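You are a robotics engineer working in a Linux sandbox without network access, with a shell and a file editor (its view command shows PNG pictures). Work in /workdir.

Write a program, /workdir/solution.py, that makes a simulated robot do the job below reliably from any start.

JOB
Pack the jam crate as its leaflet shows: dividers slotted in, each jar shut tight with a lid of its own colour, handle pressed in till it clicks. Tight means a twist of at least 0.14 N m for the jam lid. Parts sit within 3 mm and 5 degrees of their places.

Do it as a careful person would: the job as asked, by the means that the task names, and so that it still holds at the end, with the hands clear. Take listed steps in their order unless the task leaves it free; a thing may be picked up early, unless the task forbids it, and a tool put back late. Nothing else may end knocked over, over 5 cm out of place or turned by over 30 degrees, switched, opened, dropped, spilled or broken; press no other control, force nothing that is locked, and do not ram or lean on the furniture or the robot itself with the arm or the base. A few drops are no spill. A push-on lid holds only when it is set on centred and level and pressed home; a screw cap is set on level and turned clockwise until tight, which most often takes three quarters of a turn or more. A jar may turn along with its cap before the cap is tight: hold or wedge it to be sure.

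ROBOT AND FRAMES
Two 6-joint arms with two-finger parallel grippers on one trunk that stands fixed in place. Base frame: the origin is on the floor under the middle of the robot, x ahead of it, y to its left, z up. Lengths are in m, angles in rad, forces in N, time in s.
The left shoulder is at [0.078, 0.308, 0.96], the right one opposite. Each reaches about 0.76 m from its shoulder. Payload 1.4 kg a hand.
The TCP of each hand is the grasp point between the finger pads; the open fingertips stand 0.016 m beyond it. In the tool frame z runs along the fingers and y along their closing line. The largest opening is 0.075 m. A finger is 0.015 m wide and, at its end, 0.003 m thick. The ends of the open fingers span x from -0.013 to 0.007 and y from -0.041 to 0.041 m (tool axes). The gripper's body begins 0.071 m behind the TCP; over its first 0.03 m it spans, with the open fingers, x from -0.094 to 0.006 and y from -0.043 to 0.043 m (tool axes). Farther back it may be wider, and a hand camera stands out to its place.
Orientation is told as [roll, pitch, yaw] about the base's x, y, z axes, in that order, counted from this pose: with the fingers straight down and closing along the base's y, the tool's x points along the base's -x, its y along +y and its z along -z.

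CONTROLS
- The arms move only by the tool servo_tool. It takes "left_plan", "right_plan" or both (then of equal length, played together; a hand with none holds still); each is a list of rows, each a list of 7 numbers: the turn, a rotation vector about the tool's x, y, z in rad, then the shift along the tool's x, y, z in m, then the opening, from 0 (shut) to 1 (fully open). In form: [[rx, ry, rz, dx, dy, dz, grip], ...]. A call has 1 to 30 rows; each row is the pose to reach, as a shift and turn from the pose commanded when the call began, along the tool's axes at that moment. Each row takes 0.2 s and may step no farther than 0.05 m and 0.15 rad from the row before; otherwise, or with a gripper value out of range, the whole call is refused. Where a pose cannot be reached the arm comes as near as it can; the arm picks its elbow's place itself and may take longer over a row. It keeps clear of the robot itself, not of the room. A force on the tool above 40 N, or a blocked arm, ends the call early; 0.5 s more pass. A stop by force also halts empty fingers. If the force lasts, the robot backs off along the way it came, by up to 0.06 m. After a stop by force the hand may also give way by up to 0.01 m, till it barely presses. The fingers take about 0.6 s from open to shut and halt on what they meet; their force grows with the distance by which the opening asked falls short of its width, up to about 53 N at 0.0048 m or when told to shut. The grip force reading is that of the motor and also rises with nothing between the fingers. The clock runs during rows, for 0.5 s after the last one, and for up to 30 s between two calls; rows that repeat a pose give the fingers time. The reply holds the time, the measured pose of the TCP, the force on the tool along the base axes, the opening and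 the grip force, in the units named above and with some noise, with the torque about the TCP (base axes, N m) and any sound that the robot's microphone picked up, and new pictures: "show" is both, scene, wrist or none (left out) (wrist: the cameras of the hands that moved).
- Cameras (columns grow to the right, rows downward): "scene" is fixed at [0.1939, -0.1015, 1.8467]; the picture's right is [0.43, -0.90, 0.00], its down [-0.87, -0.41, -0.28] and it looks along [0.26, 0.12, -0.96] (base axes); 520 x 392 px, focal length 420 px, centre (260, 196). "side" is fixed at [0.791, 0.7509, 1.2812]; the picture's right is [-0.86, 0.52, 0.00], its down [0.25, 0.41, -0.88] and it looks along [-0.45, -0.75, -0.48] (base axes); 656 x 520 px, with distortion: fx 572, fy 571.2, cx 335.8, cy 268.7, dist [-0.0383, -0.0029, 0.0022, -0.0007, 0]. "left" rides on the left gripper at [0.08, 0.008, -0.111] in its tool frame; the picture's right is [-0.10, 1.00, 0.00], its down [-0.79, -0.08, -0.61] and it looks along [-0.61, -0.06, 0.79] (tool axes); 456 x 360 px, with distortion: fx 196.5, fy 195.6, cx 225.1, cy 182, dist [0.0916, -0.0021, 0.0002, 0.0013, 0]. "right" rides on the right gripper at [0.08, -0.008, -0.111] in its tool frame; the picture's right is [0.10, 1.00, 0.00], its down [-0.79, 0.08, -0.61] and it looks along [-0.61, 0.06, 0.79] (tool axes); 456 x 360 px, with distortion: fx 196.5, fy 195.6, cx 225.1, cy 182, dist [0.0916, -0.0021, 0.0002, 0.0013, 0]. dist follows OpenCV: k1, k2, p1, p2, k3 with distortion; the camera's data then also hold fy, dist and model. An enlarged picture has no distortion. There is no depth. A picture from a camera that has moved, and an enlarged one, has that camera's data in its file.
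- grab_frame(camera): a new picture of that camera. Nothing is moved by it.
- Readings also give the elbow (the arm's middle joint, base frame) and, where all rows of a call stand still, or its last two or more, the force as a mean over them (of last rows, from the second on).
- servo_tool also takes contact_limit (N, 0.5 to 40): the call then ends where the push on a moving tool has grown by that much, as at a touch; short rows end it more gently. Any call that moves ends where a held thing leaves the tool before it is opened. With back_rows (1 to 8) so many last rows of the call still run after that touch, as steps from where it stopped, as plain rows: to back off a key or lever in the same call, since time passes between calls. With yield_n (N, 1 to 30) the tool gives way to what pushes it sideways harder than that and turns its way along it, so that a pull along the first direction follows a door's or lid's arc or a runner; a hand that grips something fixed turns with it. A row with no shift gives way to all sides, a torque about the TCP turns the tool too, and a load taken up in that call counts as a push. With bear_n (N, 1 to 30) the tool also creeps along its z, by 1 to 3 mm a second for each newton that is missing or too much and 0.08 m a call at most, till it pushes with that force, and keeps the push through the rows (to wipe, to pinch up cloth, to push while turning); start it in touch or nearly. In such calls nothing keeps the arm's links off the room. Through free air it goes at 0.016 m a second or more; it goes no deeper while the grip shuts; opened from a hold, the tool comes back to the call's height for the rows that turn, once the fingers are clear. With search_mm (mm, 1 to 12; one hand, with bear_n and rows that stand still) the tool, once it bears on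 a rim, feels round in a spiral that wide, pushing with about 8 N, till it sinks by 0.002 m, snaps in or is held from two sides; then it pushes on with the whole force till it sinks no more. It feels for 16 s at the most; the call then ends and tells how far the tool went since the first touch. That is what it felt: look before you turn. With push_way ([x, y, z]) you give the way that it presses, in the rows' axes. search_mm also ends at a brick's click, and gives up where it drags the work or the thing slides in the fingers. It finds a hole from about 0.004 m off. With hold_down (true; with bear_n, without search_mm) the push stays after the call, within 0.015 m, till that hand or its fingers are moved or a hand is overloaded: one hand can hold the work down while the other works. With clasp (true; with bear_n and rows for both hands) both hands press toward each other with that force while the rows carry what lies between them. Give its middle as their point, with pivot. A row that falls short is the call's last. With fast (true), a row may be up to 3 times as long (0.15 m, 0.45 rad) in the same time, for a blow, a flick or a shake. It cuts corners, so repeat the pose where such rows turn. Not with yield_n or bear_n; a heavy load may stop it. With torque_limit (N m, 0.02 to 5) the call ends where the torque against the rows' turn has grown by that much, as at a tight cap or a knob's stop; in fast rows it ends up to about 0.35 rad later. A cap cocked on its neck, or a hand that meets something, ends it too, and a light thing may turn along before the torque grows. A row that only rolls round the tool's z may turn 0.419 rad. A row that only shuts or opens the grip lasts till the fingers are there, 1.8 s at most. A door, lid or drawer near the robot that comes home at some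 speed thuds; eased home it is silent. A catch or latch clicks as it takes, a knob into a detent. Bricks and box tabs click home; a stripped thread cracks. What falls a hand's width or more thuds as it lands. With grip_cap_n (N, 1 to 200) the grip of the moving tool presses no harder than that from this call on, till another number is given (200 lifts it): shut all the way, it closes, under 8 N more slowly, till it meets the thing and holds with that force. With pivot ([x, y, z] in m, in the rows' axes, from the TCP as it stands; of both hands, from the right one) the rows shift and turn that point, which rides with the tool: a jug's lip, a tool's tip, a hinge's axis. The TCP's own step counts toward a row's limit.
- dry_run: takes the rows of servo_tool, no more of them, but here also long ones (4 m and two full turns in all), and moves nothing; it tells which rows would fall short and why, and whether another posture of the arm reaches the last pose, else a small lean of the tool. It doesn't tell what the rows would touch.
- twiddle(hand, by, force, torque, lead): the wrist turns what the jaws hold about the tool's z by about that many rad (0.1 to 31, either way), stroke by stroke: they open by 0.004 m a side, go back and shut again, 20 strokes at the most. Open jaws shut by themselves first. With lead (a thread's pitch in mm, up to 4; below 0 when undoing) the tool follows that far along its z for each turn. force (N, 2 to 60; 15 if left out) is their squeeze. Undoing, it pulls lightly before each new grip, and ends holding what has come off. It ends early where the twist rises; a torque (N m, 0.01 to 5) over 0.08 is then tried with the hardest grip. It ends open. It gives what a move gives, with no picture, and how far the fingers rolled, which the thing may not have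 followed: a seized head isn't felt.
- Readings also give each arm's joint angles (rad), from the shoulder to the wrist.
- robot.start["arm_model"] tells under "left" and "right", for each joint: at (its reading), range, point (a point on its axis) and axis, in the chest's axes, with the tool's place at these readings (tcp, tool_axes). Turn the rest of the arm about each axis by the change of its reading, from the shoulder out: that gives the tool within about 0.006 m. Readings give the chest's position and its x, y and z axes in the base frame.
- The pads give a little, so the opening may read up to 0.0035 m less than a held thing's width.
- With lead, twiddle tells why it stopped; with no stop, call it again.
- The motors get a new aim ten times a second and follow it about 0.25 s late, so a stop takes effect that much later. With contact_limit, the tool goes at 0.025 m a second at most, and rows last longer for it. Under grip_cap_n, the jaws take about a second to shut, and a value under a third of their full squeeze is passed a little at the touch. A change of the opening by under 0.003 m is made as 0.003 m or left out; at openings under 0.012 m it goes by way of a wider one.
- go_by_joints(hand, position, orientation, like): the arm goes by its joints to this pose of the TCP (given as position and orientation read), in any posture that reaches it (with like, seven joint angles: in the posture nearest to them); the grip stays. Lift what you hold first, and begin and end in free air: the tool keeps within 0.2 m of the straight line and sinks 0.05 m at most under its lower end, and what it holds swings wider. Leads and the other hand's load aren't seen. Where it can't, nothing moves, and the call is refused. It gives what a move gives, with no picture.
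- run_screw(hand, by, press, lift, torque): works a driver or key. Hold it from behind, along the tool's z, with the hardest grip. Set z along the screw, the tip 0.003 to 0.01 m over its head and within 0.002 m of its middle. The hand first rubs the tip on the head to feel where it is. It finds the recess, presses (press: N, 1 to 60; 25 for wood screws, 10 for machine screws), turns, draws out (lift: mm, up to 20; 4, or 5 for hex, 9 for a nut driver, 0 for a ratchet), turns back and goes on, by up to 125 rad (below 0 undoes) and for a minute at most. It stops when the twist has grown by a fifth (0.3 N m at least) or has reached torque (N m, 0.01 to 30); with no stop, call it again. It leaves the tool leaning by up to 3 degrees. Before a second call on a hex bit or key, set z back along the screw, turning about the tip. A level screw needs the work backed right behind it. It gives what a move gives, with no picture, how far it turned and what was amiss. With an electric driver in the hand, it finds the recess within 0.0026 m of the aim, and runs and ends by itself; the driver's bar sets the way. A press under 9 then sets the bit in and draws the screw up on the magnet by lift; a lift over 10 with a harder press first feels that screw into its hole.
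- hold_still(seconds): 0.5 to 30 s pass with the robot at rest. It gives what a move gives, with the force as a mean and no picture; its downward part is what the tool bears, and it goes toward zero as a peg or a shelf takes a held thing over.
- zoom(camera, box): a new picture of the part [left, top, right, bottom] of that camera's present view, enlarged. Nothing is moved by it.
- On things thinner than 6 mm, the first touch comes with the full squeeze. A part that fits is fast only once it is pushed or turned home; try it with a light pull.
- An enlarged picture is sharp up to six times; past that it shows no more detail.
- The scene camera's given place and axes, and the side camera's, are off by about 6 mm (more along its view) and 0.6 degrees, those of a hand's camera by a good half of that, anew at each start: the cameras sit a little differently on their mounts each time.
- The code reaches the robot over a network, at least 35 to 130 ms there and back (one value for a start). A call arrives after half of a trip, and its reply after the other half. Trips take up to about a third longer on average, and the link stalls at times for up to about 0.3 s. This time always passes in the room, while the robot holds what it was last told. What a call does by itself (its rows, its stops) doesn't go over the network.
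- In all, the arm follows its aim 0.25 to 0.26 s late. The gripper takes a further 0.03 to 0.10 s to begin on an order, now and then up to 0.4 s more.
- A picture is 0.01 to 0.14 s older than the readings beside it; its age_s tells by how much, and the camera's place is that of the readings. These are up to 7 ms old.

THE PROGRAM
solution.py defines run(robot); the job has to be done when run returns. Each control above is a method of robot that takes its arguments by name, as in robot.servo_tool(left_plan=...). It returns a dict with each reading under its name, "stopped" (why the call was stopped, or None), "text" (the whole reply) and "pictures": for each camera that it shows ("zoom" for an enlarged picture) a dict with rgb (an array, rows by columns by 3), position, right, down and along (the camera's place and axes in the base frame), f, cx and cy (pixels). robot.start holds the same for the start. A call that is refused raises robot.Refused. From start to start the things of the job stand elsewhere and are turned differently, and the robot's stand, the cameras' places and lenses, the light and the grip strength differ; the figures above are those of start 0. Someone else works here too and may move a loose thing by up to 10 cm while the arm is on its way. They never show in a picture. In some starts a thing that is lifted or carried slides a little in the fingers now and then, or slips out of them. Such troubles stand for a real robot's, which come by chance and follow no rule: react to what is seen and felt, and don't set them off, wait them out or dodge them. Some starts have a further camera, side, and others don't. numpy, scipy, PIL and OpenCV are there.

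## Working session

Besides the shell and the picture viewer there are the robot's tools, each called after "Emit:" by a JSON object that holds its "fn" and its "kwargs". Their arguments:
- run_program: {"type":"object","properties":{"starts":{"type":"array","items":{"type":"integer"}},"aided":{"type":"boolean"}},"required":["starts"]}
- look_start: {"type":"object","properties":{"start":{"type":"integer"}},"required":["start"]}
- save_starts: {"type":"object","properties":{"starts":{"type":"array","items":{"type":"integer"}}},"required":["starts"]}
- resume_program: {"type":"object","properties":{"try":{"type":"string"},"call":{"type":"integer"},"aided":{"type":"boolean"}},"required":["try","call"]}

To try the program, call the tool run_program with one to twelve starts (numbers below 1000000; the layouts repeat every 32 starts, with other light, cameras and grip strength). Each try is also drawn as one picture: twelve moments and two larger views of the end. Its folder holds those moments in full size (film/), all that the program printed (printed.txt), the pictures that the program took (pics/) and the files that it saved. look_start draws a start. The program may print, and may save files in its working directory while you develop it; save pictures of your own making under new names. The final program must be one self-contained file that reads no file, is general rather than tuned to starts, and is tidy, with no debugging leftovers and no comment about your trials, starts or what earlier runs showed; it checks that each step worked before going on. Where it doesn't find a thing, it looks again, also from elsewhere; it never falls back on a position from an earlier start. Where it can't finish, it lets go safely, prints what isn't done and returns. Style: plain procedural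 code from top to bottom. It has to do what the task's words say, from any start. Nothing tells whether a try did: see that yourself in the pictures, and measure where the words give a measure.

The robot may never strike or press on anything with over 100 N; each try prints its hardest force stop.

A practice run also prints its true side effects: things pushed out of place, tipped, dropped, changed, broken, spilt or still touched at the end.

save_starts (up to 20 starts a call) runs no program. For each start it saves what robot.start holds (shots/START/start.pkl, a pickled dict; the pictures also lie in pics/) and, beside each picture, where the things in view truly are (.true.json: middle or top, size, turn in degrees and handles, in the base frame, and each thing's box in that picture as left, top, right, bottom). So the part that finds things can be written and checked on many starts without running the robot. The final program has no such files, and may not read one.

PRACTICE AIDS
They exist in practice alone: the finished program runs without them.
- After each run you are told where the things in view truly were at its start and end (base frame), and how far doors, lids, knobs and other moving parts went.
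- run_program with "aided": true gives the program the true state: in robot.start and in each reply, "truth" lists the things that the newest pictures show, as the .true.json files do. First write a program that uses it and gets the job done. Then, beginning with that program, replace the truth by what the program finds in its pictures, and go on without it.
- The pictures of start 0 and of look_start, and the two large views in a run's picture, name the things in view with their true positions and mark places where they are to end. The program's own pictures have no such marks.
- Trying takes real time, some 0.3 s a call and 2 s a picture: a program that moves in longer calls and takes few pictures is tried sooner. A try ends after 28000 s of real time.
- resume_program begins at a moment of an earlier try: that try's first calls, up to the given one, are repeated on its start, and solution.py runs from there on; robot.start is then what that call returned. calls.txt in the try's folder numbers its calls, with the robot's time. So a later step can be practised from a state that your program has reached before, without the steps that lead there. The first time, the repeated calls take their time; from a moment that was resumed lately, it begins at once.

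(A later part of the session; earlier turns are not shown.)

```bash
cd /workdir; awk -F'[][ ]' '$2>=352 && $2<=530' runs/040_start50/trace.txt | grep -vE "tint|pattern|feel|fit scene (jar|lid|rack|crate)" | cut -c1-125 | head -80
```

```text
[352 324s] lower [ 0.  -0.1  0.2  0.3  0.4 38.5] lag 3.3 [-5.3, 4.9, -1.8]
[353 325s] lower [-0.   0.  -0.2 -0.5 -0.2 33.3] lag 1.1 [3.1, -4.3, -1.3]
[354 326s] lower [ 0.1 -0.1 -0.2  0.2  0.8 33.3] lag 4.0 [9.3, -8.8, -0.9]
[355 327s] lower [ 0.1 -0.1  0.2  0.5  0.2 31.2] lag 4.9 [-2.1, 1.5, -1.2]
[356 328s] lower [-0.1  0.1 -0.1 -0.  -0.7 28.2] lag 4.9 [-2.4, 2.5, -1.9]
[359 330s] fit left  crate q 0.80 n 169 moved [-0.1  0.1  0.1 -0.5 -0.5 -0.8] other 0.80 
[359 330s] down [ 0.4 -0.5 -0.2  1.8  1.4 -0.1] [-4.1, 2.5, 2.1]
[364 334s] fit left  crate q 0.79 n 300 moved [-0.1  0.2  0.1  0.4  0.2  0.3] other 0.79 
[365 334s] fit left  jar orange 1 q 0.58 n 170 moved [ 0.3  0.  -0.3  1.4  1.2  0.4] other 0.58 
[365 334s] LEFT AT jar orange 1 [ 0.1  0.1 -0.3  1.2  0.9  0.1]
[365 334s] checkpoint
[365 334s] PLAN jar purple 1 -> crate left cost 1.6 pitch 25 [57.  28.7]
[367 340s] bare {'jar purple 1': 0.1}
[369 340s] fit left  jar purple 1 q 0.53 n 192 moved [-0.  -0.1  0.4  0.8 -0.3  0.8] other 0.54 
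[369 340s] labels jar purple 1 -1.00
[369 340s] SETBACK 29
[382 346s] checkpoint
[382 346s] PLAN jar purple 1 -> crate left cost 1.6 pitch 25 [57.  28.7]
[384 353s] bare {'jar purple 1': 0.1}
[386 353s] fit left  jar purple 1 q 0.55 n 191 moved [-0.  -0.1 -0.1  0.2 -0.2  0.5] other 0.55 
[388 356s] fit left  jar purple 1 q 0.50 n 192 moved [-0.2  0.1 -0.2  0.  -0.2 -0.4]  
[393 359s] fit left  jar purple 1 q 0.38 n 191 moved [ 0.1 -0.   0.1  0.4 -0.  -0.6]  
[393 359s] before close [-0.2  0.1  0.1  0.2  0.3  0.1]
[394 361s] width 0.0339
[397 363s] fit left  jar purple 1 q 0.41 n 172 moved [ 0.7  0.1 -0.1 -0.8  0.5  0.6] other 0.45 
[397 363s] deliver jar purple 1 crate 0.0
[399 370s] fit left  jar purple 1 q 0.52 n 163 moved [-0.2  0.3 40.2 -0.3 -0.5 -0.1] other 0.36 
[399 370s] SLIPPED jar purple 1
[400 370s] fit left  crate q 0.78 n 159 moved [-0.2  0.1 -0.   0.8  1.8  1.1] other 0.79 
[402 372s] fit left  crate q 0.78 n 140 moved [ 1.1 -0.9 -0.   6.1  7.7  5.8]  
[403 372s] fit left  jar purple 1 q 0.53 n 152 moved [-0.2  0.2  0.1 -0.  -0.3  0.1] other 0.53 
[407 375s] fit left  crate q 0.25 n 154 moved [ 0.3 -0.1  0.3 -0.7  1.   3.1]  REJECTED
[408 375s] fit left  jar purple 1 q 0.51 n 165 moved [-0.1  0.2  0.1 -0.  -0.2  0.2] other 0.51 
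[412 379s] settled [-0.1 -0.3 -0.1  5.8  5.4 35.1]
[413 380s] lower [ 0.2 -0.5 -0.1  6.9  6.5 33.4] lag 1.3 [0.8, -0.8, -1.7]
[414 381s] lower [-0.5  0.2 -0.   2.7  2.7 34.9] lag 5.7 [-2.6, 2.3, -0.9]
[415 382s] lower [-0.2  0.3 -0.1  1.5  3.  28.1] lag 2.0 [2.6, -2.7, -1.4]
[418 384s] fit left  crate q 0.80 n 142 moved [-0.4  0.3  0.2 -1.7 -2.4 -3.2] other 0.81 
[418 384s] down [ 0.1 -0.1 -0.1  0.3  0.2  0.3] [8.3, -6.1, 1.0]
[423 388s] fit left  crate q 0.76 n 171 moved [-0.  -0.   0.   1.6  1.3  1. ] other 0.77 
[424 388s] fit left  jar purple 1 q 0.63 n 135 moved [-0.   0.  -1.  -0.2 -0.6  0. ] other 0.63 
[424 388s] LEFT AT jar purple 1 [ 0.  -0.  -0.9 -0.2 -0.4  0. ]
[424 388s] checkpoint
[424 388s] PLAN jar purple 2 -> crate right cost 4.5 pitch 35 [ 57.  -28.7]
[427 401s] bare {}
[429 401s] fit right jar purple 2 q 0.54 n 191 moved [ 0.   0.1 -0.4 -0.9 -1.5  1.4] other 0.60 
[431 403s] fit right jar purple 2 q 0.46 n 190 moved [-0.2 -0.1  0.2  1.6 -0.7 -0.1]  
[434 405s] fit right jar purple 2 q 0.43 n 186 moved [-0.4 -0.1  0.  -0.1 -0.7 -0.1]  
[434 405s] before close [ 0.1  0.4 -0.3  0.5  0.3 -1. ]
[435 406s] width 0.0337
[438 409s] fit right jar purple 2 q 0.43 n 176 moved [-0.3 -0.2 -0.2  0.3 -0.9 -0.5] other 0.46 
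[438 409s] deliver jar purple 2 crate 0.0
[440 413s] fit right jar purple 2 q 0.45 n 176 moved [ 0.3  0.1  0.1 -0.1  0.3 -0.2] other 0.52 
[441 413s] fit right crate q 0.75 n 199 moved [ 0.3  0.1  0.1 -0.4  0.3 -1. ] other 0.75 
[443 415s] fit right crate q 0.75 n 214 moved [ 0.2  0.1  0.  -0.1  0.   0. ]  
[444 415s] fit right jar purple 2 q 0.43 n 176 moved [ 0.1  0.2  0.1 -0.2  0.1 -0. ] other 0.49 
[446 416s] fit right crate q 0.77 n 213 moved [ 0.1  0.1  0.   0.   0.1 -0.2]  
[447 416s] fit right jar purple 2 q 0.44 n 176 moved [-0.2  0.1 -0.1  0.1 -0.8 -0.2] other 0.51 
[449 418s] settled [ 0.  -0.1 -0.1 -0.3 -0.7 38.4]
[450 419s] lower [-0.   0.1 -0.3 -0.9 -0.2 35.4] lag 0.0 [-1.0, -0.1, -0.8]
[451 420s] lower [-0.2 -0.2 -0.2  0.1 -0.8 33.6] lag 1.2 [-6.4, -6.2, -1.4]
[452 421s] lower [-0.4 -0.1  0.1  0.2 -1.6 33.4] lag 4.1 [0.3, 1.9, 2.0]
[453 422s] lower [-0.4 -0.1  0.2  0.7 -1.3 32.9] lag 6.5 [-0.4, -1.4, 4.9]
[454 423s] lower [-0.2 -0.2  0.1  1.  -1.1 32.8] lag 9.4 [-7.4, -5.4, 1.9]
[474 438s] fit right jar purple 2 q 0.46 n 175 moved [ 0.1  0.2 -0.2 -0.  -0.6 -0.3] other 0.45 
[475 438s] fit right crate q 0.72 n 220 moved [ 0.2  0.   0.3 -1.2  0.5  0.7] other 0.72 
[477 440s] fit right crate q 0.75 n 218 moved [ 0.1  0.   0.1  0.6  0.9 -0.4]  
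[478 440s] fit right jar purple 2 q 0.40 n 175 moved [ 0.   0.1 -0.1  0.1 -0.5 -0.2] other 0.44 
[482 443s] fit right crate q 0.75 n 212 moved [ 0.1 -0.1  0.   0.5  0.3 -0.2]  
[483 443s] fit right jar purple 2 q 0.43 n 176 moved [-0.   0.   0.1  0.2 -0.7 -0.3] other 0.49 
[483 443s] settled [-0.  -0.1  0.   0.4 -0.3 37.4]
[484 444s] lower [ 0.  -0.1 -0.1  0.4 -0.1 35.6] lag 1.2 [-0.7, -0.3, -1.0]
[485 445s] lower [ 0.  -0.   0.1  0.2 -0.  34.7] lag 3.3 [-4.4, -2.7, -0.9]
[486 445s] lower [-0.5 -0.2  0.2  0.9 -2.  34.2] lag 5.8 [-0.9, 1.5, 0.2]
[487 446s] lower [-0.7 -0.3  0.2  1.4 -2.8 33.8] lag 8.4 [2.5, 3.2, 1.4]
[506 462s] SETBACK 29
[508 463s] deliver jar purple 2 None 0.0
[510 466s] fit right jar purple 2 q 0.35 n 175 moved [ 0.5  0.4  0.2 -0.3 -0.5 -0.5] other 0.37 
[512 468s] lower [-0.2 -0.1  0.2 -1.6 -0.8  3.7] lag -1.3 [1.4, 1.6, -1.2]
[513 469s] lower [-0.2  0.3 -0.1 -1.6 -0.5  0.2] lag -1.9 [-2.5, -5.7, -1.6]
```

```bash
cd /workdir; wc -l src/*.py; cat build.py
```

```text
   89 src/a_base.py
  106 src/b_solids.py
  113 src/c_parts.py
  131 src/d_fit.py
   52 src/e_arm.py
  155 src/f_filter.py
  346 src/g_look.py
  217 src/h_move.py
  227 src/i_plan.py
  323 src/j_handle.py
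  205 src/k_job.py
 1964 total
import glob,sys,re
def core(): return '\n\n\n'.join(open(f).read().strip('\n') for f in sorted(glob.glob('/workdir/src/*.py')))+'\n'
if __name__=='__main__':
    s=core()
    if sys.argv[1:]==['--final']: s=''.join(l for l in s.splitlines(True) if '#DEV' not in l)
    else:
        for f in sys.argv[1:]: s+='\n\n'+open('/workdir/dev/'+f).read()
    open('/workdir/solution.py','w').write(s); compile(s,'solution.py','exec'); print(len(s.splitlines()),'lines')
```

```bash
cd /workdir; cat src/j_handle.py src/k_job.py
```

```text
# ---------------------------------------------------------------- picking up and setting down

SPIRAL = np.array([(*circle(min(2 * step, 2.5 + step / 6), 8)[step % 8], -step / 12) for step in range(18)]) * MM
ASIDE = np.array([(0, 0), (0, 0), (0, 1.5), (0, -1.5), (1.5, 0), (-1.5, 0)]) * MM
# How far a part may move unseen: on the table, as the fingers shut, between the pads, and in the rack.
NUDGE = spread(0.05, 3, 4, 0.05)
PINCH = np.array([2 * DEG, 0.4 * DEG, 1.5 * DEG, 0.5 * MM, 1.5 * MM, 0.3 * MM])
SLIDE = np.array([0.1 * DEG, 3 * DEG, 0.2 * DEG, 3 * MM, 0.1 * MM, 3 * MM])
SWING = SLIDE + (2 * DEG, 0, 0, 0, 0, 0)
LEAN = np.array([6 * DEG, 0.1 * DEG, 1 * DEG, 1 * MM, 1 * MM, 0.1 * MM])


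def height_over(name, base, home):
    return place(name, base)[2, 3] - home[2, 3]


def holding_at(hand, name, base, home, height):
    """The tool pose that holds a part this high over its home in the frame of base."""
    return place(base) @ shift(z=height) @ home @ inverse(place(name, hand))


def holds_something(hand):
    return readings[hand + "_grip_width"] > 1.5 * MM and notes[hand + " opening"] == 0


def still_held(robot, hand, name):
    """Looks how a part lies in the hand now. Returns whether it is still there."""
    loosen(name, 0.08 * SLIDE)
    if holds_something(hand) and not measure(robot, hand, name, SLIDE):
        measure(robot, hand, name, 3 * SLIDE)
    return holds_something(hand)


def note_pinch(hand, name):
    """Takes in that the middle plane of a pinched part, or its axis, lies midway between the pads."""
    placed, effect = relative(name, hand)
    kind, (x, _, z) = kind_of(name), carry(inverse(placed), PAD)
    if kind in ("short", "long"):
        points = np.array([(x + dx * MM, 0, z + dz * MM) for dx in (-30, 30) for dz in (-60, 60)])
    elif kind == "tipped":
        points = np.array([(x + dx * MM, 0, z + dz * MM) for dx in (-20, 20) for dz in (-5, 5)])
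    elif kind == "handle":
        points = np.array([(x + dx * MM, 0, BAR_Z) for dx in (-12, 12)])
    else:
        points = np.array([(0, 0, z + dz * MM) for dz in (-12, 12)])
    rows = np.c_[np.cross(points, placed[1, :3]), np.tile(placed[1, :3], (len(points), 1))] / (0.3 * MM)
    correct(effect, rows.T @ rows, -rows.T @ carry(placed, points)[:, 1] / (0.3 * MM))


def shut_on(robot, hand, name):
    """Shuts the fingers. Returns whether they met the part's width; from then on it rides with the hand."""
    kind = kind_of(name)
    width = set_opening(robot, hand, 0)
    say("width", width)  #DEV
    if not -2.5 * MM < width - WIDTHS[kind] < 1.5 * MM:
        set_opening(robot, hand, min(FULL_OPENING, max(width, WIDTHS[kind]) + 12 * MM))
        return False
    attach(name, hand)
    if kind != "crate":
        loosen(name, PINCH * ((0.3, 1, 1, 1, 1, 1) if kind == "handle" else 1))
        note_pinch(hand, name)
    return True


def grip(robot, hand, name, grasp):
    """Takes hold of a part with this grasp, looking at it on the way. Returns whether that worked."""
    kind = kind_of(name)
    openings = WIDTHS[kind] + np.array([18, 14, 11]) * MM
    gaps = [clearance((place(name) @ grasp)[None], hand_balls(opening), obstacles(name)) for opening in openings]
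    notes[hand + " opening"] = openings[np.minimum(gaps, 3 * MM).round(3).argmax()]

    def over(height):
        return shift(z=height) @ place(name) @ grasp

    if not travel(robot, hand, joints_for(hand, over(LIFTS[kind] + 5 * MM))) or not undisturbed(robot):
        return False
    if root_of(name) != "crate":
        measure(robot, "scene", "crate", NUDGE)
    if root_of(name) != name and not measure(robot, hand, root_of(name), NUDGE):
        return False
    view = view_of(robot, hand, name, 8 * MM)
    if not recognise(view, name, LEAN if root_of(name) == "rack" else NUDGE):
        return False
    if kind == "jar" and notes["labels"][name] < 0.6 and read_labels(view, name):
        return False
    if glide(robot, hand, over(22 * MM)) or not measure(robot, hand, name):
        return False
    if not settle(robot, hand, lambda: over(20 * MM), PAD[None], level=1.2 * MM, height=4 * MM):
        return False
    glide(robot, hand, over(0), 6 * MM)
    settle(robot, hand, lambda: over(0), PAD[None], level=1.0 * MM, height=1.3 * MM, tries=4)
    measure(robot, hand, name)
    say("before close", tw(inverse(over(0)) @ place(hand)))  #DEV
    near = settle(robot, hand, lambda: over(0), PAD[None], level=2 * MM, height=2 * MM, tries=2)
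    return near and shut_on(robot, hand, name)


def line_up(robot, hand, name, base, home, entry, onlooker):
    """Brings the held part to just above the height entry. Returns whether it is held and its goal is in sight."""
    corners = models[name]["corners"]
    feet = corners[corners[:, 2] < corners[:, 2].min() + MM]
    if not (still_held(robot, hand, name) and measure(robot, hand, root_of(base), NUDGE)):
        return False
    if base in JARS:
        measure(robot, hand, base)
    glide(robot, hand, holding_at(hand, name, base, home, entry + 7 * MM), 8 * MM)
    for tries in (3, 10):
        measure(robot, hand, root_of(base))
        if not still_held(robot, hand, name):
            return False
        if onlooker:
            measure(robot, onlooker, base, NUDGE)
            measure(robot, onlooker, name, SWING)
            say("seen", tw(inverse(home) @ place(name, base)))  #DEV
        points = carry(place(name, hand), feet)
        settle(robot, hand, lambda: holding_at(hand, name, base, home, entry + 4 * MM), points, tries=tries)
    say("settled", tw(inverse(home) @ place(name, base)))  #DEV
    return holds_something(hand)


def note_entry(name, base, home):
    """Takes in that a held part has found its way in, so that its foot is right over its home."""
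    loosen(name, SLIDE)
    loosen(root_of(base), 0.3 * NUDGE)
    placed, effect = relative(name, base)
    rows = np.eye(6)[3:5] / (0.5 * MM)
    say("entered", tw(inverse(home) @ placed))  #DEV
    correct(effect, rows.T @ rows, rows.T @ to_twist(inverse(placed) @ home)[3:5] / (0.5 * MM))


def feel_round(robot, hand, name, base, home):
    """Rubs a part that is blocked round in a widening spiral. Returns whether it has dropped in."""
    start = height_over(name, base, home)
    for step in np.diff(SPIRAL, axis=0):
        if glide(robot, hand, shift(*step) @ place(hand)):
            return False
        say("feel", tw(inverse(home) @ place(name, base)), readings[hand + "_wrist_force"])  #DEV
        if height_over(name, base, home) < start - 2.5 * MM:
            note_entry(name, base, home)
            return True
    return False


def lower(robot, hand, name, base, home, floor, feel=False):
    """Lowers the held part in short steps to the height floor over its home. Returns whether it got there."""
    lag = 0.0
    while height_over(name, base, home) > floor:
        height = height_over(name, base, home)
        if lag < 8 * MM:
            lag += 3 * MM
            if glide(robot, hand, holding_at(hand, name, base, home, height - 3 * MM)):
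                return False
        elif not feel or not feel_round(robot, hand, name, base, home):
            return False
        lag -= height - height_over(name, base, home)
        say("lower", tw(inverse(home) @ place(name, base)), "lag %.1f" % (lag / MM), readings[hand + "_wrist_force"])  #DEV
    return True


def bring(robot, hand, task):
    """Takes the held part to the home that suits its grasp best and starts it in. Returns that home, or None.

    A jar or lid that is blocked feels for its way in. Other parts would turn in the fingers: they are lifted again.
    """
    name, base, entry = task["name"], task["base"], task["entry"]
    costs = finishing(hand, task, inverse(place(name, hand))[None])[:, 0]
    home = task["homes"][costs.argmin()]
    say("deliver", name, base, "%.1f" % costs.min())  #DEV
    above = joints_for(hand, holding_at(hand, name, base, home, entry + 20 * MM))
    if np.isinf(costs.min()) or not travel(robot, hand, above):
        return None
    if base is None:
        return home if still_held(robot, hand, name) else None
    rounded, onlooker = name in JARS + LIDS, None
    if name == "handle":  # a hand's own camera can't tell how the legs lean
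        onlooker = other_hand(hand)
        if not hover_over(robot, onlooker, place(base)[:3, 3], 0.19, stances=BESIDE):
            onlooker = "scene"
    for aside in ASIDE[:2] if rounded else ASIDE:
        aim = home @ shift(*aside)
        if not line_up(robot, hand, name, base, aim, entry, onlooker):
            return None
        if lower(robot, hand, name, base, aim, entry - task["way in"], feel=rounded):
            if aside.any():
                note_entry(name, base, home)
            return home
        rise(robot, hand, entry + 20 * MM - height_over(name, base, home))
    return None


def let_go(robot, hand, name, base, home):
    """Opens the hand and backs off; the part is taken to stand in its home or, on the table, right under the hand."""
    set_opening(robot, hand, WIDTHS[kind_of(name)] + 12 * MM)
    if base is None:
        lay_down(name, None, upright((*place(name)[:2, 3], TABLE_Z), yaw_of(place(name))), spread(0.1, 1.5, 1.5, 0.1))
    else:
        set_frame(name, base, home, spread(0.3, 2, 1, 0.3) if name in JARS else spread(0.3, 0.3, 0.4, 0.4))
    loosen(hand, spread(0.2, 0.2, 0.7, 1))
    rise(robot, hand, 30 * MM)


def set_down(robot, hand, name, home):
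    """Sets the held part on the table, eases the push and lets go. Returns whether it is seen standing there."""
    glide(robot, hand, holding_at(hand, name, None, home, 7 * MM), 8 * MM)
    lower(robot, hand, name, None, home, -12 * MM)
    if not holds_something(hand) or height_over(name, None, home) > 20 * MM:
        return False
    glide(robot, hand, shift(z=5 * MM) @ place(hand))
    let_go(robot, hand, name, None, home)
    notes["moved"].append(name)
    return measure(robot, hand, name, NUDGE)


def draw_crate(robot, hand, home):
    """Slides the gripped crate to another place, hardly lifting it."""
    glide(robot, hand, shift(z=6 * MM) @ place(hand))
    glide(robot, hand, holding_at(hand, "crate", None, home, 4 * MM), 6 * MM)
    return set_down(robot, hand, "crate", upright((*place("crate")[:2, 3], TABLE_Z), yaw_of(home)))


# ---------------------------------------------------------------- sliding in, screwing on, pressing home

LID_SEAT = shift(z=56 * MM)
TIGHT_TWIST = 0.32  # N m over the usual reading: 0.14 with ample room for the joints' friction
LEAST_TURN = 120 * DEG  # a lid that binds sooner sits askew
JAR_PLAY = 6 * DEG  # how far a jar can turn in its cell, either way


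def slide_home(robot, hand, name, base, home):
    """Slides a part that has entered down to its seat. Returns whether it got there."""
    if base == "crate" and name not in JARS and not lower(robot, hand, name, base, home, 9 * MM, feel=True):
        return False
    glide(robot, hand, holding_at(hand, name, base, home, -5 * MM), 8 * MM)
    push = 2 if name in JARS else 6
    push_down(robot, hand, push)
    measure(robot, hand, base, NUDGE)
    say("down", tw(inverse(home) @ place(name, base)), readings[hand + "_wrist_force"])  #DEV
    seated = height_over(name, base, home) < 5.5 * MM
    push_down(robot, hand, -push)
    return seated


def press_home(robot, hand, name, base, home):
    """Presses the handle harder and harder till it clicks. Returns whether it did."""
    lower(robot, hand, name, base, home, -4 * MM)
    push, clicked = 0, False
    while push < 40 and not clicked:
        if push_down(robot, hand, 2):
            return False
        push, clicked = push + 2, any(sound in readings["text"].partition("heard:")[2] for sound in ("snap", "click"))
        say("press", push, tw(inverse(home) @ place(name, base)), readings[hand + "_wrist_force"])  #DEV
    push_down(robot, hand, -push)
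    return clicked


def swivel(robot, hand, name, angle, climb=0.0):
    """Turns the hand about the upright axis of a lid."""
    axis = place(name)[:3, 3]
    shares = np.linspace(0, 1, 2 + int(abs(angle) / 0.11))[1:]
    tools = [upright(axis + climb * min(1, 3 * share) * UP, angle * share) @ shift(*-axis) @ place(hand)
             for share in shares]
    return play(robot, hand, joints_for(hand, np.array(tools)))


def square_up(robot, hand, lid):
    """Turns a jar that is wound against the walls of its cell back, by its tight lid, to the middle of its play."""
    square = yaw_of(place(hand)) + JAR_PLAY
    for _ in range(5):
        if wrap(square - yaw_of(place(hand))) > 0.6 * DEG:
            swivel(robot, hand, lid, wrap(square - yaw_of(place(hand))))
    say("askew %.1f" % (wrap(yaw_of(place(hand)) - square) / DEG))  #DEV


def screw_home(robot, hand, name, jar, home):
    """Turns a lid clockwise, stroke by stroke, till it is tight; the cell keeps the jar from turning with it."""
    grasp, twists = inverse(place(name, hand)), [0.1] * 3
    lower(robot, hand, name, jar, home, -6 * MM)
    for _ in range(10):
        turned, excess = 0.0, 0.0
        while turned < STROKE_STEPS * HEADINGS[1] - DEG and excess < TIGHT_TWIST:
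            step = HEADINGS[1] / (1 if excess < 0.1 else 2)
            if swivel(robot, hand, name, -step, -0.06 * MM) or not holds_something(hand):
                return False
            twists.append(readings[hand + "_wrist_torque"][2])
            turned, excess = turned + step, twists[-1] - np.percentile(twists, 40)
            notes["turned"][name] += step
            say("turn %.0f" % (notes["turned"][name] / DEG), tw(place(name, jar))[3:], readings[hand + "_wrist_force"], "%.2f" % twists[-1])  #DEV
        if excess >= TIGHT_TWIST:
            square_up(robot, hand, name)
            loosen("crate", 0.5 * NUDGE)
            return notes["turned"][name] > LEAST_TURN
        set_opening(robot, hand, WIDTHS["lid"] + 10 * MM)
        set_frame(name, jar, shift(z=1.5 * MM) @ home, spread(0.5, 0, 0.3, 1))
        swivel(robot, hand, name, wrap(yaw_of(place(name) @ grasp @ inverse(place(hand)))), 5 * MM)
        measure(robot, hand, name)
        settle(robot, hand, lambda: place(name) @ grasp, PAD[None], level=1 * MM, height=1.3 * MM, tries=5)
        if not shut_on(robot, hand, name):
            return False
        glide(robot, hand, shift(z=-5 * MM) @ place(hand))
    return False


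def sits_right(robot, hand, name, base, home):
    """Looks at a part that has been let go, a divider from the side. Returns False where it is out of its place."""
    if kind_of(name) in ("short", "long") and base == "crate":
        across = place(name)[:3, 1] * np.sign(place(name)[:3, 1] @ (ARM_FOOT[hand] - place(name))[:3, 3])
        if hover_over(robot, hand, place(name)[:3, 3] + (0.1 if kind_of(name) == "short" else 0.02) * across, 0.11):
            set_opening(robot, hand, FULL_OPENING)
    measure(robot, hand, root_of(base), NUDGE)
    measure(robot, hand, name, spread(3, 1, 1.5, 5))
    error = inverse(home) @ place(name, base)
    say("LEFT AT", name, tw(error))  #DEV
    return np.abs(to_twist(error)[:3]).max() < 4 * DEG and np.abs(error[:3, 3]).max() < 2.5 * MM


def seat(robot, hand, name, base, home):
    """Takes a part that has entered all the way home and lets go. Returns whether it sits there."""
    if base is None:
        return set_down(robot, hand, name, home)
    finish = screw_home if base in JARS else press_home if (name, base) == ("handle", "crate") else slide_home
    finished = finish(robot, hand, name, base, home)
    let_go(robot, hand, name, base, home)
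    return sits_right(robot, hand, name, base, home) and finished
# ---------------------------------------------------------------- the job

GROOVES = {"short divider 1": (-28.5 * MM, np.pi / 2), "short divider 2": (28.5 * MM, np.pi / 2),
           "long divider": (0, 0)}  # x and yaw in the crate
PARTS = [*GROOVES, *JARS, *LIDS, "handle"]
HANDLE_SEAT = 12 * MM
RACK_PLAY = np.array([0.7 * DEG, 0.1 * DEG, 0.3 * DEG, 1 * MM, 0.3 * MM, 0.1 * MM])
PATIENCE = 32  # what may be spent on one part: a step costs 1, a setback 3


def look_over(robot):
    """Makes sure of where the things on the table are, and searches for missing ones, if need be from the hands."""
    for hand in HANDS:
        if riding_on(hand) != ["crate"]:
            park(robot, hand)
    for name in on_table():
        if name == "crate":
            notes["purple_end"] = place(name)[:3, 0]
        if kind_of(name) == "tipped" or not measure(robot, "scene", name, NUDGE):
            say("LOST", name)  #DEV
            del models[name]
    view = take_view(robot, "scene")
    notes.setdefault("mat", find_mat(view))
    find_in_view(robot, view)
    map_strangers(view)
    for hand, y in (("right", -0.25), ("right", -0.05), ("left", 0.05), ("left", 0.25)):
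        point = np.array([notes["mat"][:, 0].mean(), y, TABLE_Z])
        wanted = missing() if notes["calibrated"] else "crate" in missing()
        if wanted and not any(map(riding_on, HANDS)) and hover_over(robot, hand, point, 0.22):
            say("MISSING", missing())  #DEV
            find_in_view(robot, take_view(robot, hand, SPOTS[::8, ::8].reshape(-1, 3)))
            map_strangers(view)


def calibrate(robot, hand):
    """Learns where a hand's camera sits from the fingers, and where the hand truly is from the crate."""
    for swing in (0, 0.7, -0.7):
        if hover_over(robot, hand, place("crate")[:3, 3], 0.15, swing):
            for opening in (30 * MM, FULL_OPENING) if swing == 0 else ():
                set_opening(robot, hand, opening)
                measure(robot, hand, hand)
            measure(robot, hand, "crate")


def unrack(name):
    """From now on a part that stands in the rack counts as a thing of its own."""
    if name in notes["racked"]:
        notes["racked"].remove(name)
        models["rack"], models[name] = build_model("rack"), build_model(name)
        set_frame(name, "rack", RACK_PLACES[name], RACK_PLAY)


def jar_task(name):
    """A jar goes to its colour's far cell first, with its labels toward the crate's long sides if it possibly can."""
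    twins = [other for other in notes["done"] if other in JARS and colour_of(other) == colour_of(name)]
    row = -np.sign(place(twins[0], "crate")[1, 3]) if twins else np.copysign(1, place("crate")[0, 1])
    homes = [upright((CELL_X[colour_of(name)], row * CELL_Y, FLOOR_Z), quarter * np.pi / 2) for quarter in range(4)]
    return new_task(name, "crate", homes, 35 * MM, (0, 30, 0, 30))


def open_tasks():
    """The tasks that are left of the first step of the leaflet that isn't done."""
    left = [name for name in PARTS if name not in notes["done"]]
    if left[0] in RACK_PLACES:
        unrack(left[0])
        x, yaw = GROOVES.get(left[0], (0, 0))
        level, rim = (FLOOR_Z, WALL_Z) if left[0] in GROOVES else (HANDLE_SEAT, SOCKET_Z)
        homes = [upright((x, 0, level), yaw + half) for half in (0, np.pi)]
        tasks = [new_task(left[0], "crate", homes, WALL_Z - level, way_in=WALL_Z - rim + 5 * MM)]
    elif left[0] in JARS:
        tasks = [jar_task(name) for name in left if name in JARS]
    else:
        homes = [LID_SEAT @ upright((0, 0, 0), yaw) for yaw in HEADINGS]
        tasks = [new_task(name, jar, homes, JAR_HEIGHT - LID_SEAT[2, 3])
                 for name in left if name in LIDS for jar in JARS if colour_of(jar) == colour_of(name)
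                 and riding_on(jar) == ([] if name in on_table() else [name])]
    tasks = [task for task in tasks if task["name"] in models]
    for task in filter(begun, tasks):
        now = place(task["name"], task["base"])
        if task["base"] in JARS:
            set_frame(task["name"], task["base"], LID_SEAT, spread(1, 0, 0.5, 1.5))
            return [task]
        return [dict(task, homes=task["homes"][[np.abs(task["homes"] - now).sum((1, 2)).argmin()]], extras=0.0)]
    return tasks


def next_plan():
    """The next thing to do: right a jar, prepare, do a task of the leaflet, or bring its part within reach."""
    if "crate" not in models or "rack" not in models:
        return None
    righting = cheapest(plan_righting(name) for name in on_table() if kind_of(name) == "tipped")
    if righting:
        return righting
    tasks = open_tasks()
    plan = None if riding_on("crate") else plan_preparation()
    plan = plan or cheapest(map(plan_direct, tasks))
    if plan is None or plan["cost"] > 7 and plan["task"]["base"] is not None:
        loose = [task for task in tasks if task["name"] in JARS + LIDS]
        plan = cheapest([plan] + [plan_relay(task["name"], place("crate"), task) for task in loose])
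    return plan


def carry_out(robot, plan):
    """Carries out a plan and ticks its part off where it has reached its place. Returns whether all went well."""
    task, hand, name = plan["task"], plan["hand"], plan["task"]["name"]
    checkpoint()  #DEV
    say("PLAN", name, "->", task["base"], hand, "cost %.1f" % plan["cost"], "pitch %.0f" % (np.arcsin(-plan["grasp"][2, 0]) / DEG), task["homes"][0][:2, 3] / MM)  #DEV
    entered = begun(task)
    if not grip(robot, hand, name, plan["grasp"]):
        notes["failed"][hand].append(place(name) @ plan["grasp"])
        return False
    if name == "crate":
        return draw_crate(robot, hand, task["homes"][0])
    if entered and (name in LIDS or name == "handle"):
        home = min(task["homes"], key=lambda home: np.abs(home - place(name, task["base"])).sum())
    else:
        notes["turned"][name] = 0.0
        rise(robot, hand, 25 * MM + entered * task["entry"])
        home = bring(robot, hand, task) if still_held(robot, hand, name) else None
    if home is None or not seat(robot, hand, name, task["base"], home):
        return False
    if task["base"] is not None:
        notes["done"].append(name)
    if name in GROOVES:
        notes["slotted"][name] = home
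        models["crate"] = build_model("crate")
        del models[name]
    return True


def put_back(robot, hand, name, for_good):
    """Frees a hand: what came from the rack goes back there to be taken again, anything else onto a bare spot."""
    if name == "crate":
        set_down(robot, hand, name, upright((*place(name)[:2, 3], TABLE_Z), yaw_of(place(name))))
        return
    if name in RACK_PLACES and "rack" in models and not for_good:
        leans = [pose(turn(yaw * UP) @ turn([roll * DEG, 0, 0])) for roll in (0, -3, 3) for yaw in (0, np.pi)]
        task = new_task(name, "rack", RACK_PLACES[name] @ leans, 11 * MM, (0, 0, 2, 2, 2, 2))
    else:
        map_strangers(take_view(robot, "scene"))
        spots = free_spots(name, place("crate"))
        task = new_task(name, None, [upright(spot, yaw) for spot in spots for yaw in HEADINGS[::2]])
    home = bring(robot, hand, task) if len(task["homes"]) else None
    if home is not None:
        seat(robot, hand, name, task["base"], home)


def recover(robot, for_good=False):
    """At the start and after a setback: empties the hands and takes a fresh look at everything."""
    for hand in HANDS:
        if place(hand)[2, 3] < TABLE_Z + 0.14 and riding_on(hand) != ["crate"]:
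            rise(robot, hand, 20 * MM)
        for name in riding_on(hand):
            if holds_something(hand):
                put_back(robot, hand, name, for_good)
        for name in riding_on(hand):
            if not holds_something(hand):
                say("DROPPED", name)  #DEV
                del models[name]
    look_over(robot)


def advance(robot):
    """Takes the next step of the job. Returns whether it went well."""
    if "crate" in models and not notes["calibrated"]:
        for hand in HANDS:
            calibrate(robot, hand)
        notes["calibrated"] = True
        look_over(robot)
    plan = None if any(map(riding_on, HANDS)) else next_plan()
    return plan is not None and carry_out(robot, plan)


def pack(robot):
    """Works through the leaflet till all is done, or till too many tries in a row have added no part."""
    patience, in_order = PATIENCE, False
    while len(notes["done"]) < len(PARTS) and patience > 0:
        count = len(notes["done"])
        try:
            if not in_order:
                recover(robot)
            in_order = advance(robot)
        except robot.Refused as refusal:
            print("Refused:", refusal)
            in_order = False
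        patience = PATIENCE if len(notes["done"]) > count else patience - (1 if in_order else 3)
        if not in_order: say("SETBACK", patience)  #DEV


def run(robot):
    """Packs the crate, empties and parks the hands, and prints what isn't done."""
    robot = Traced(robot)  #DEV
    set_up_frames(robot.start)
    pack(robot)
    try:
        for _ in range(3):
            if any(map(riding_on, HANDS)):
                recover(robot, for_good=True)
        for hand in HANDS:
            park(robot, hand)
    except robot.Refused as refusal:
        print("Refused:", refusal)
    checkpoint()  #DEV
    left = [name for name in PARTS if name not in notes["done"]]
    print("Not done: " + ", ".join(left) if left else "The crate is packed.")
```

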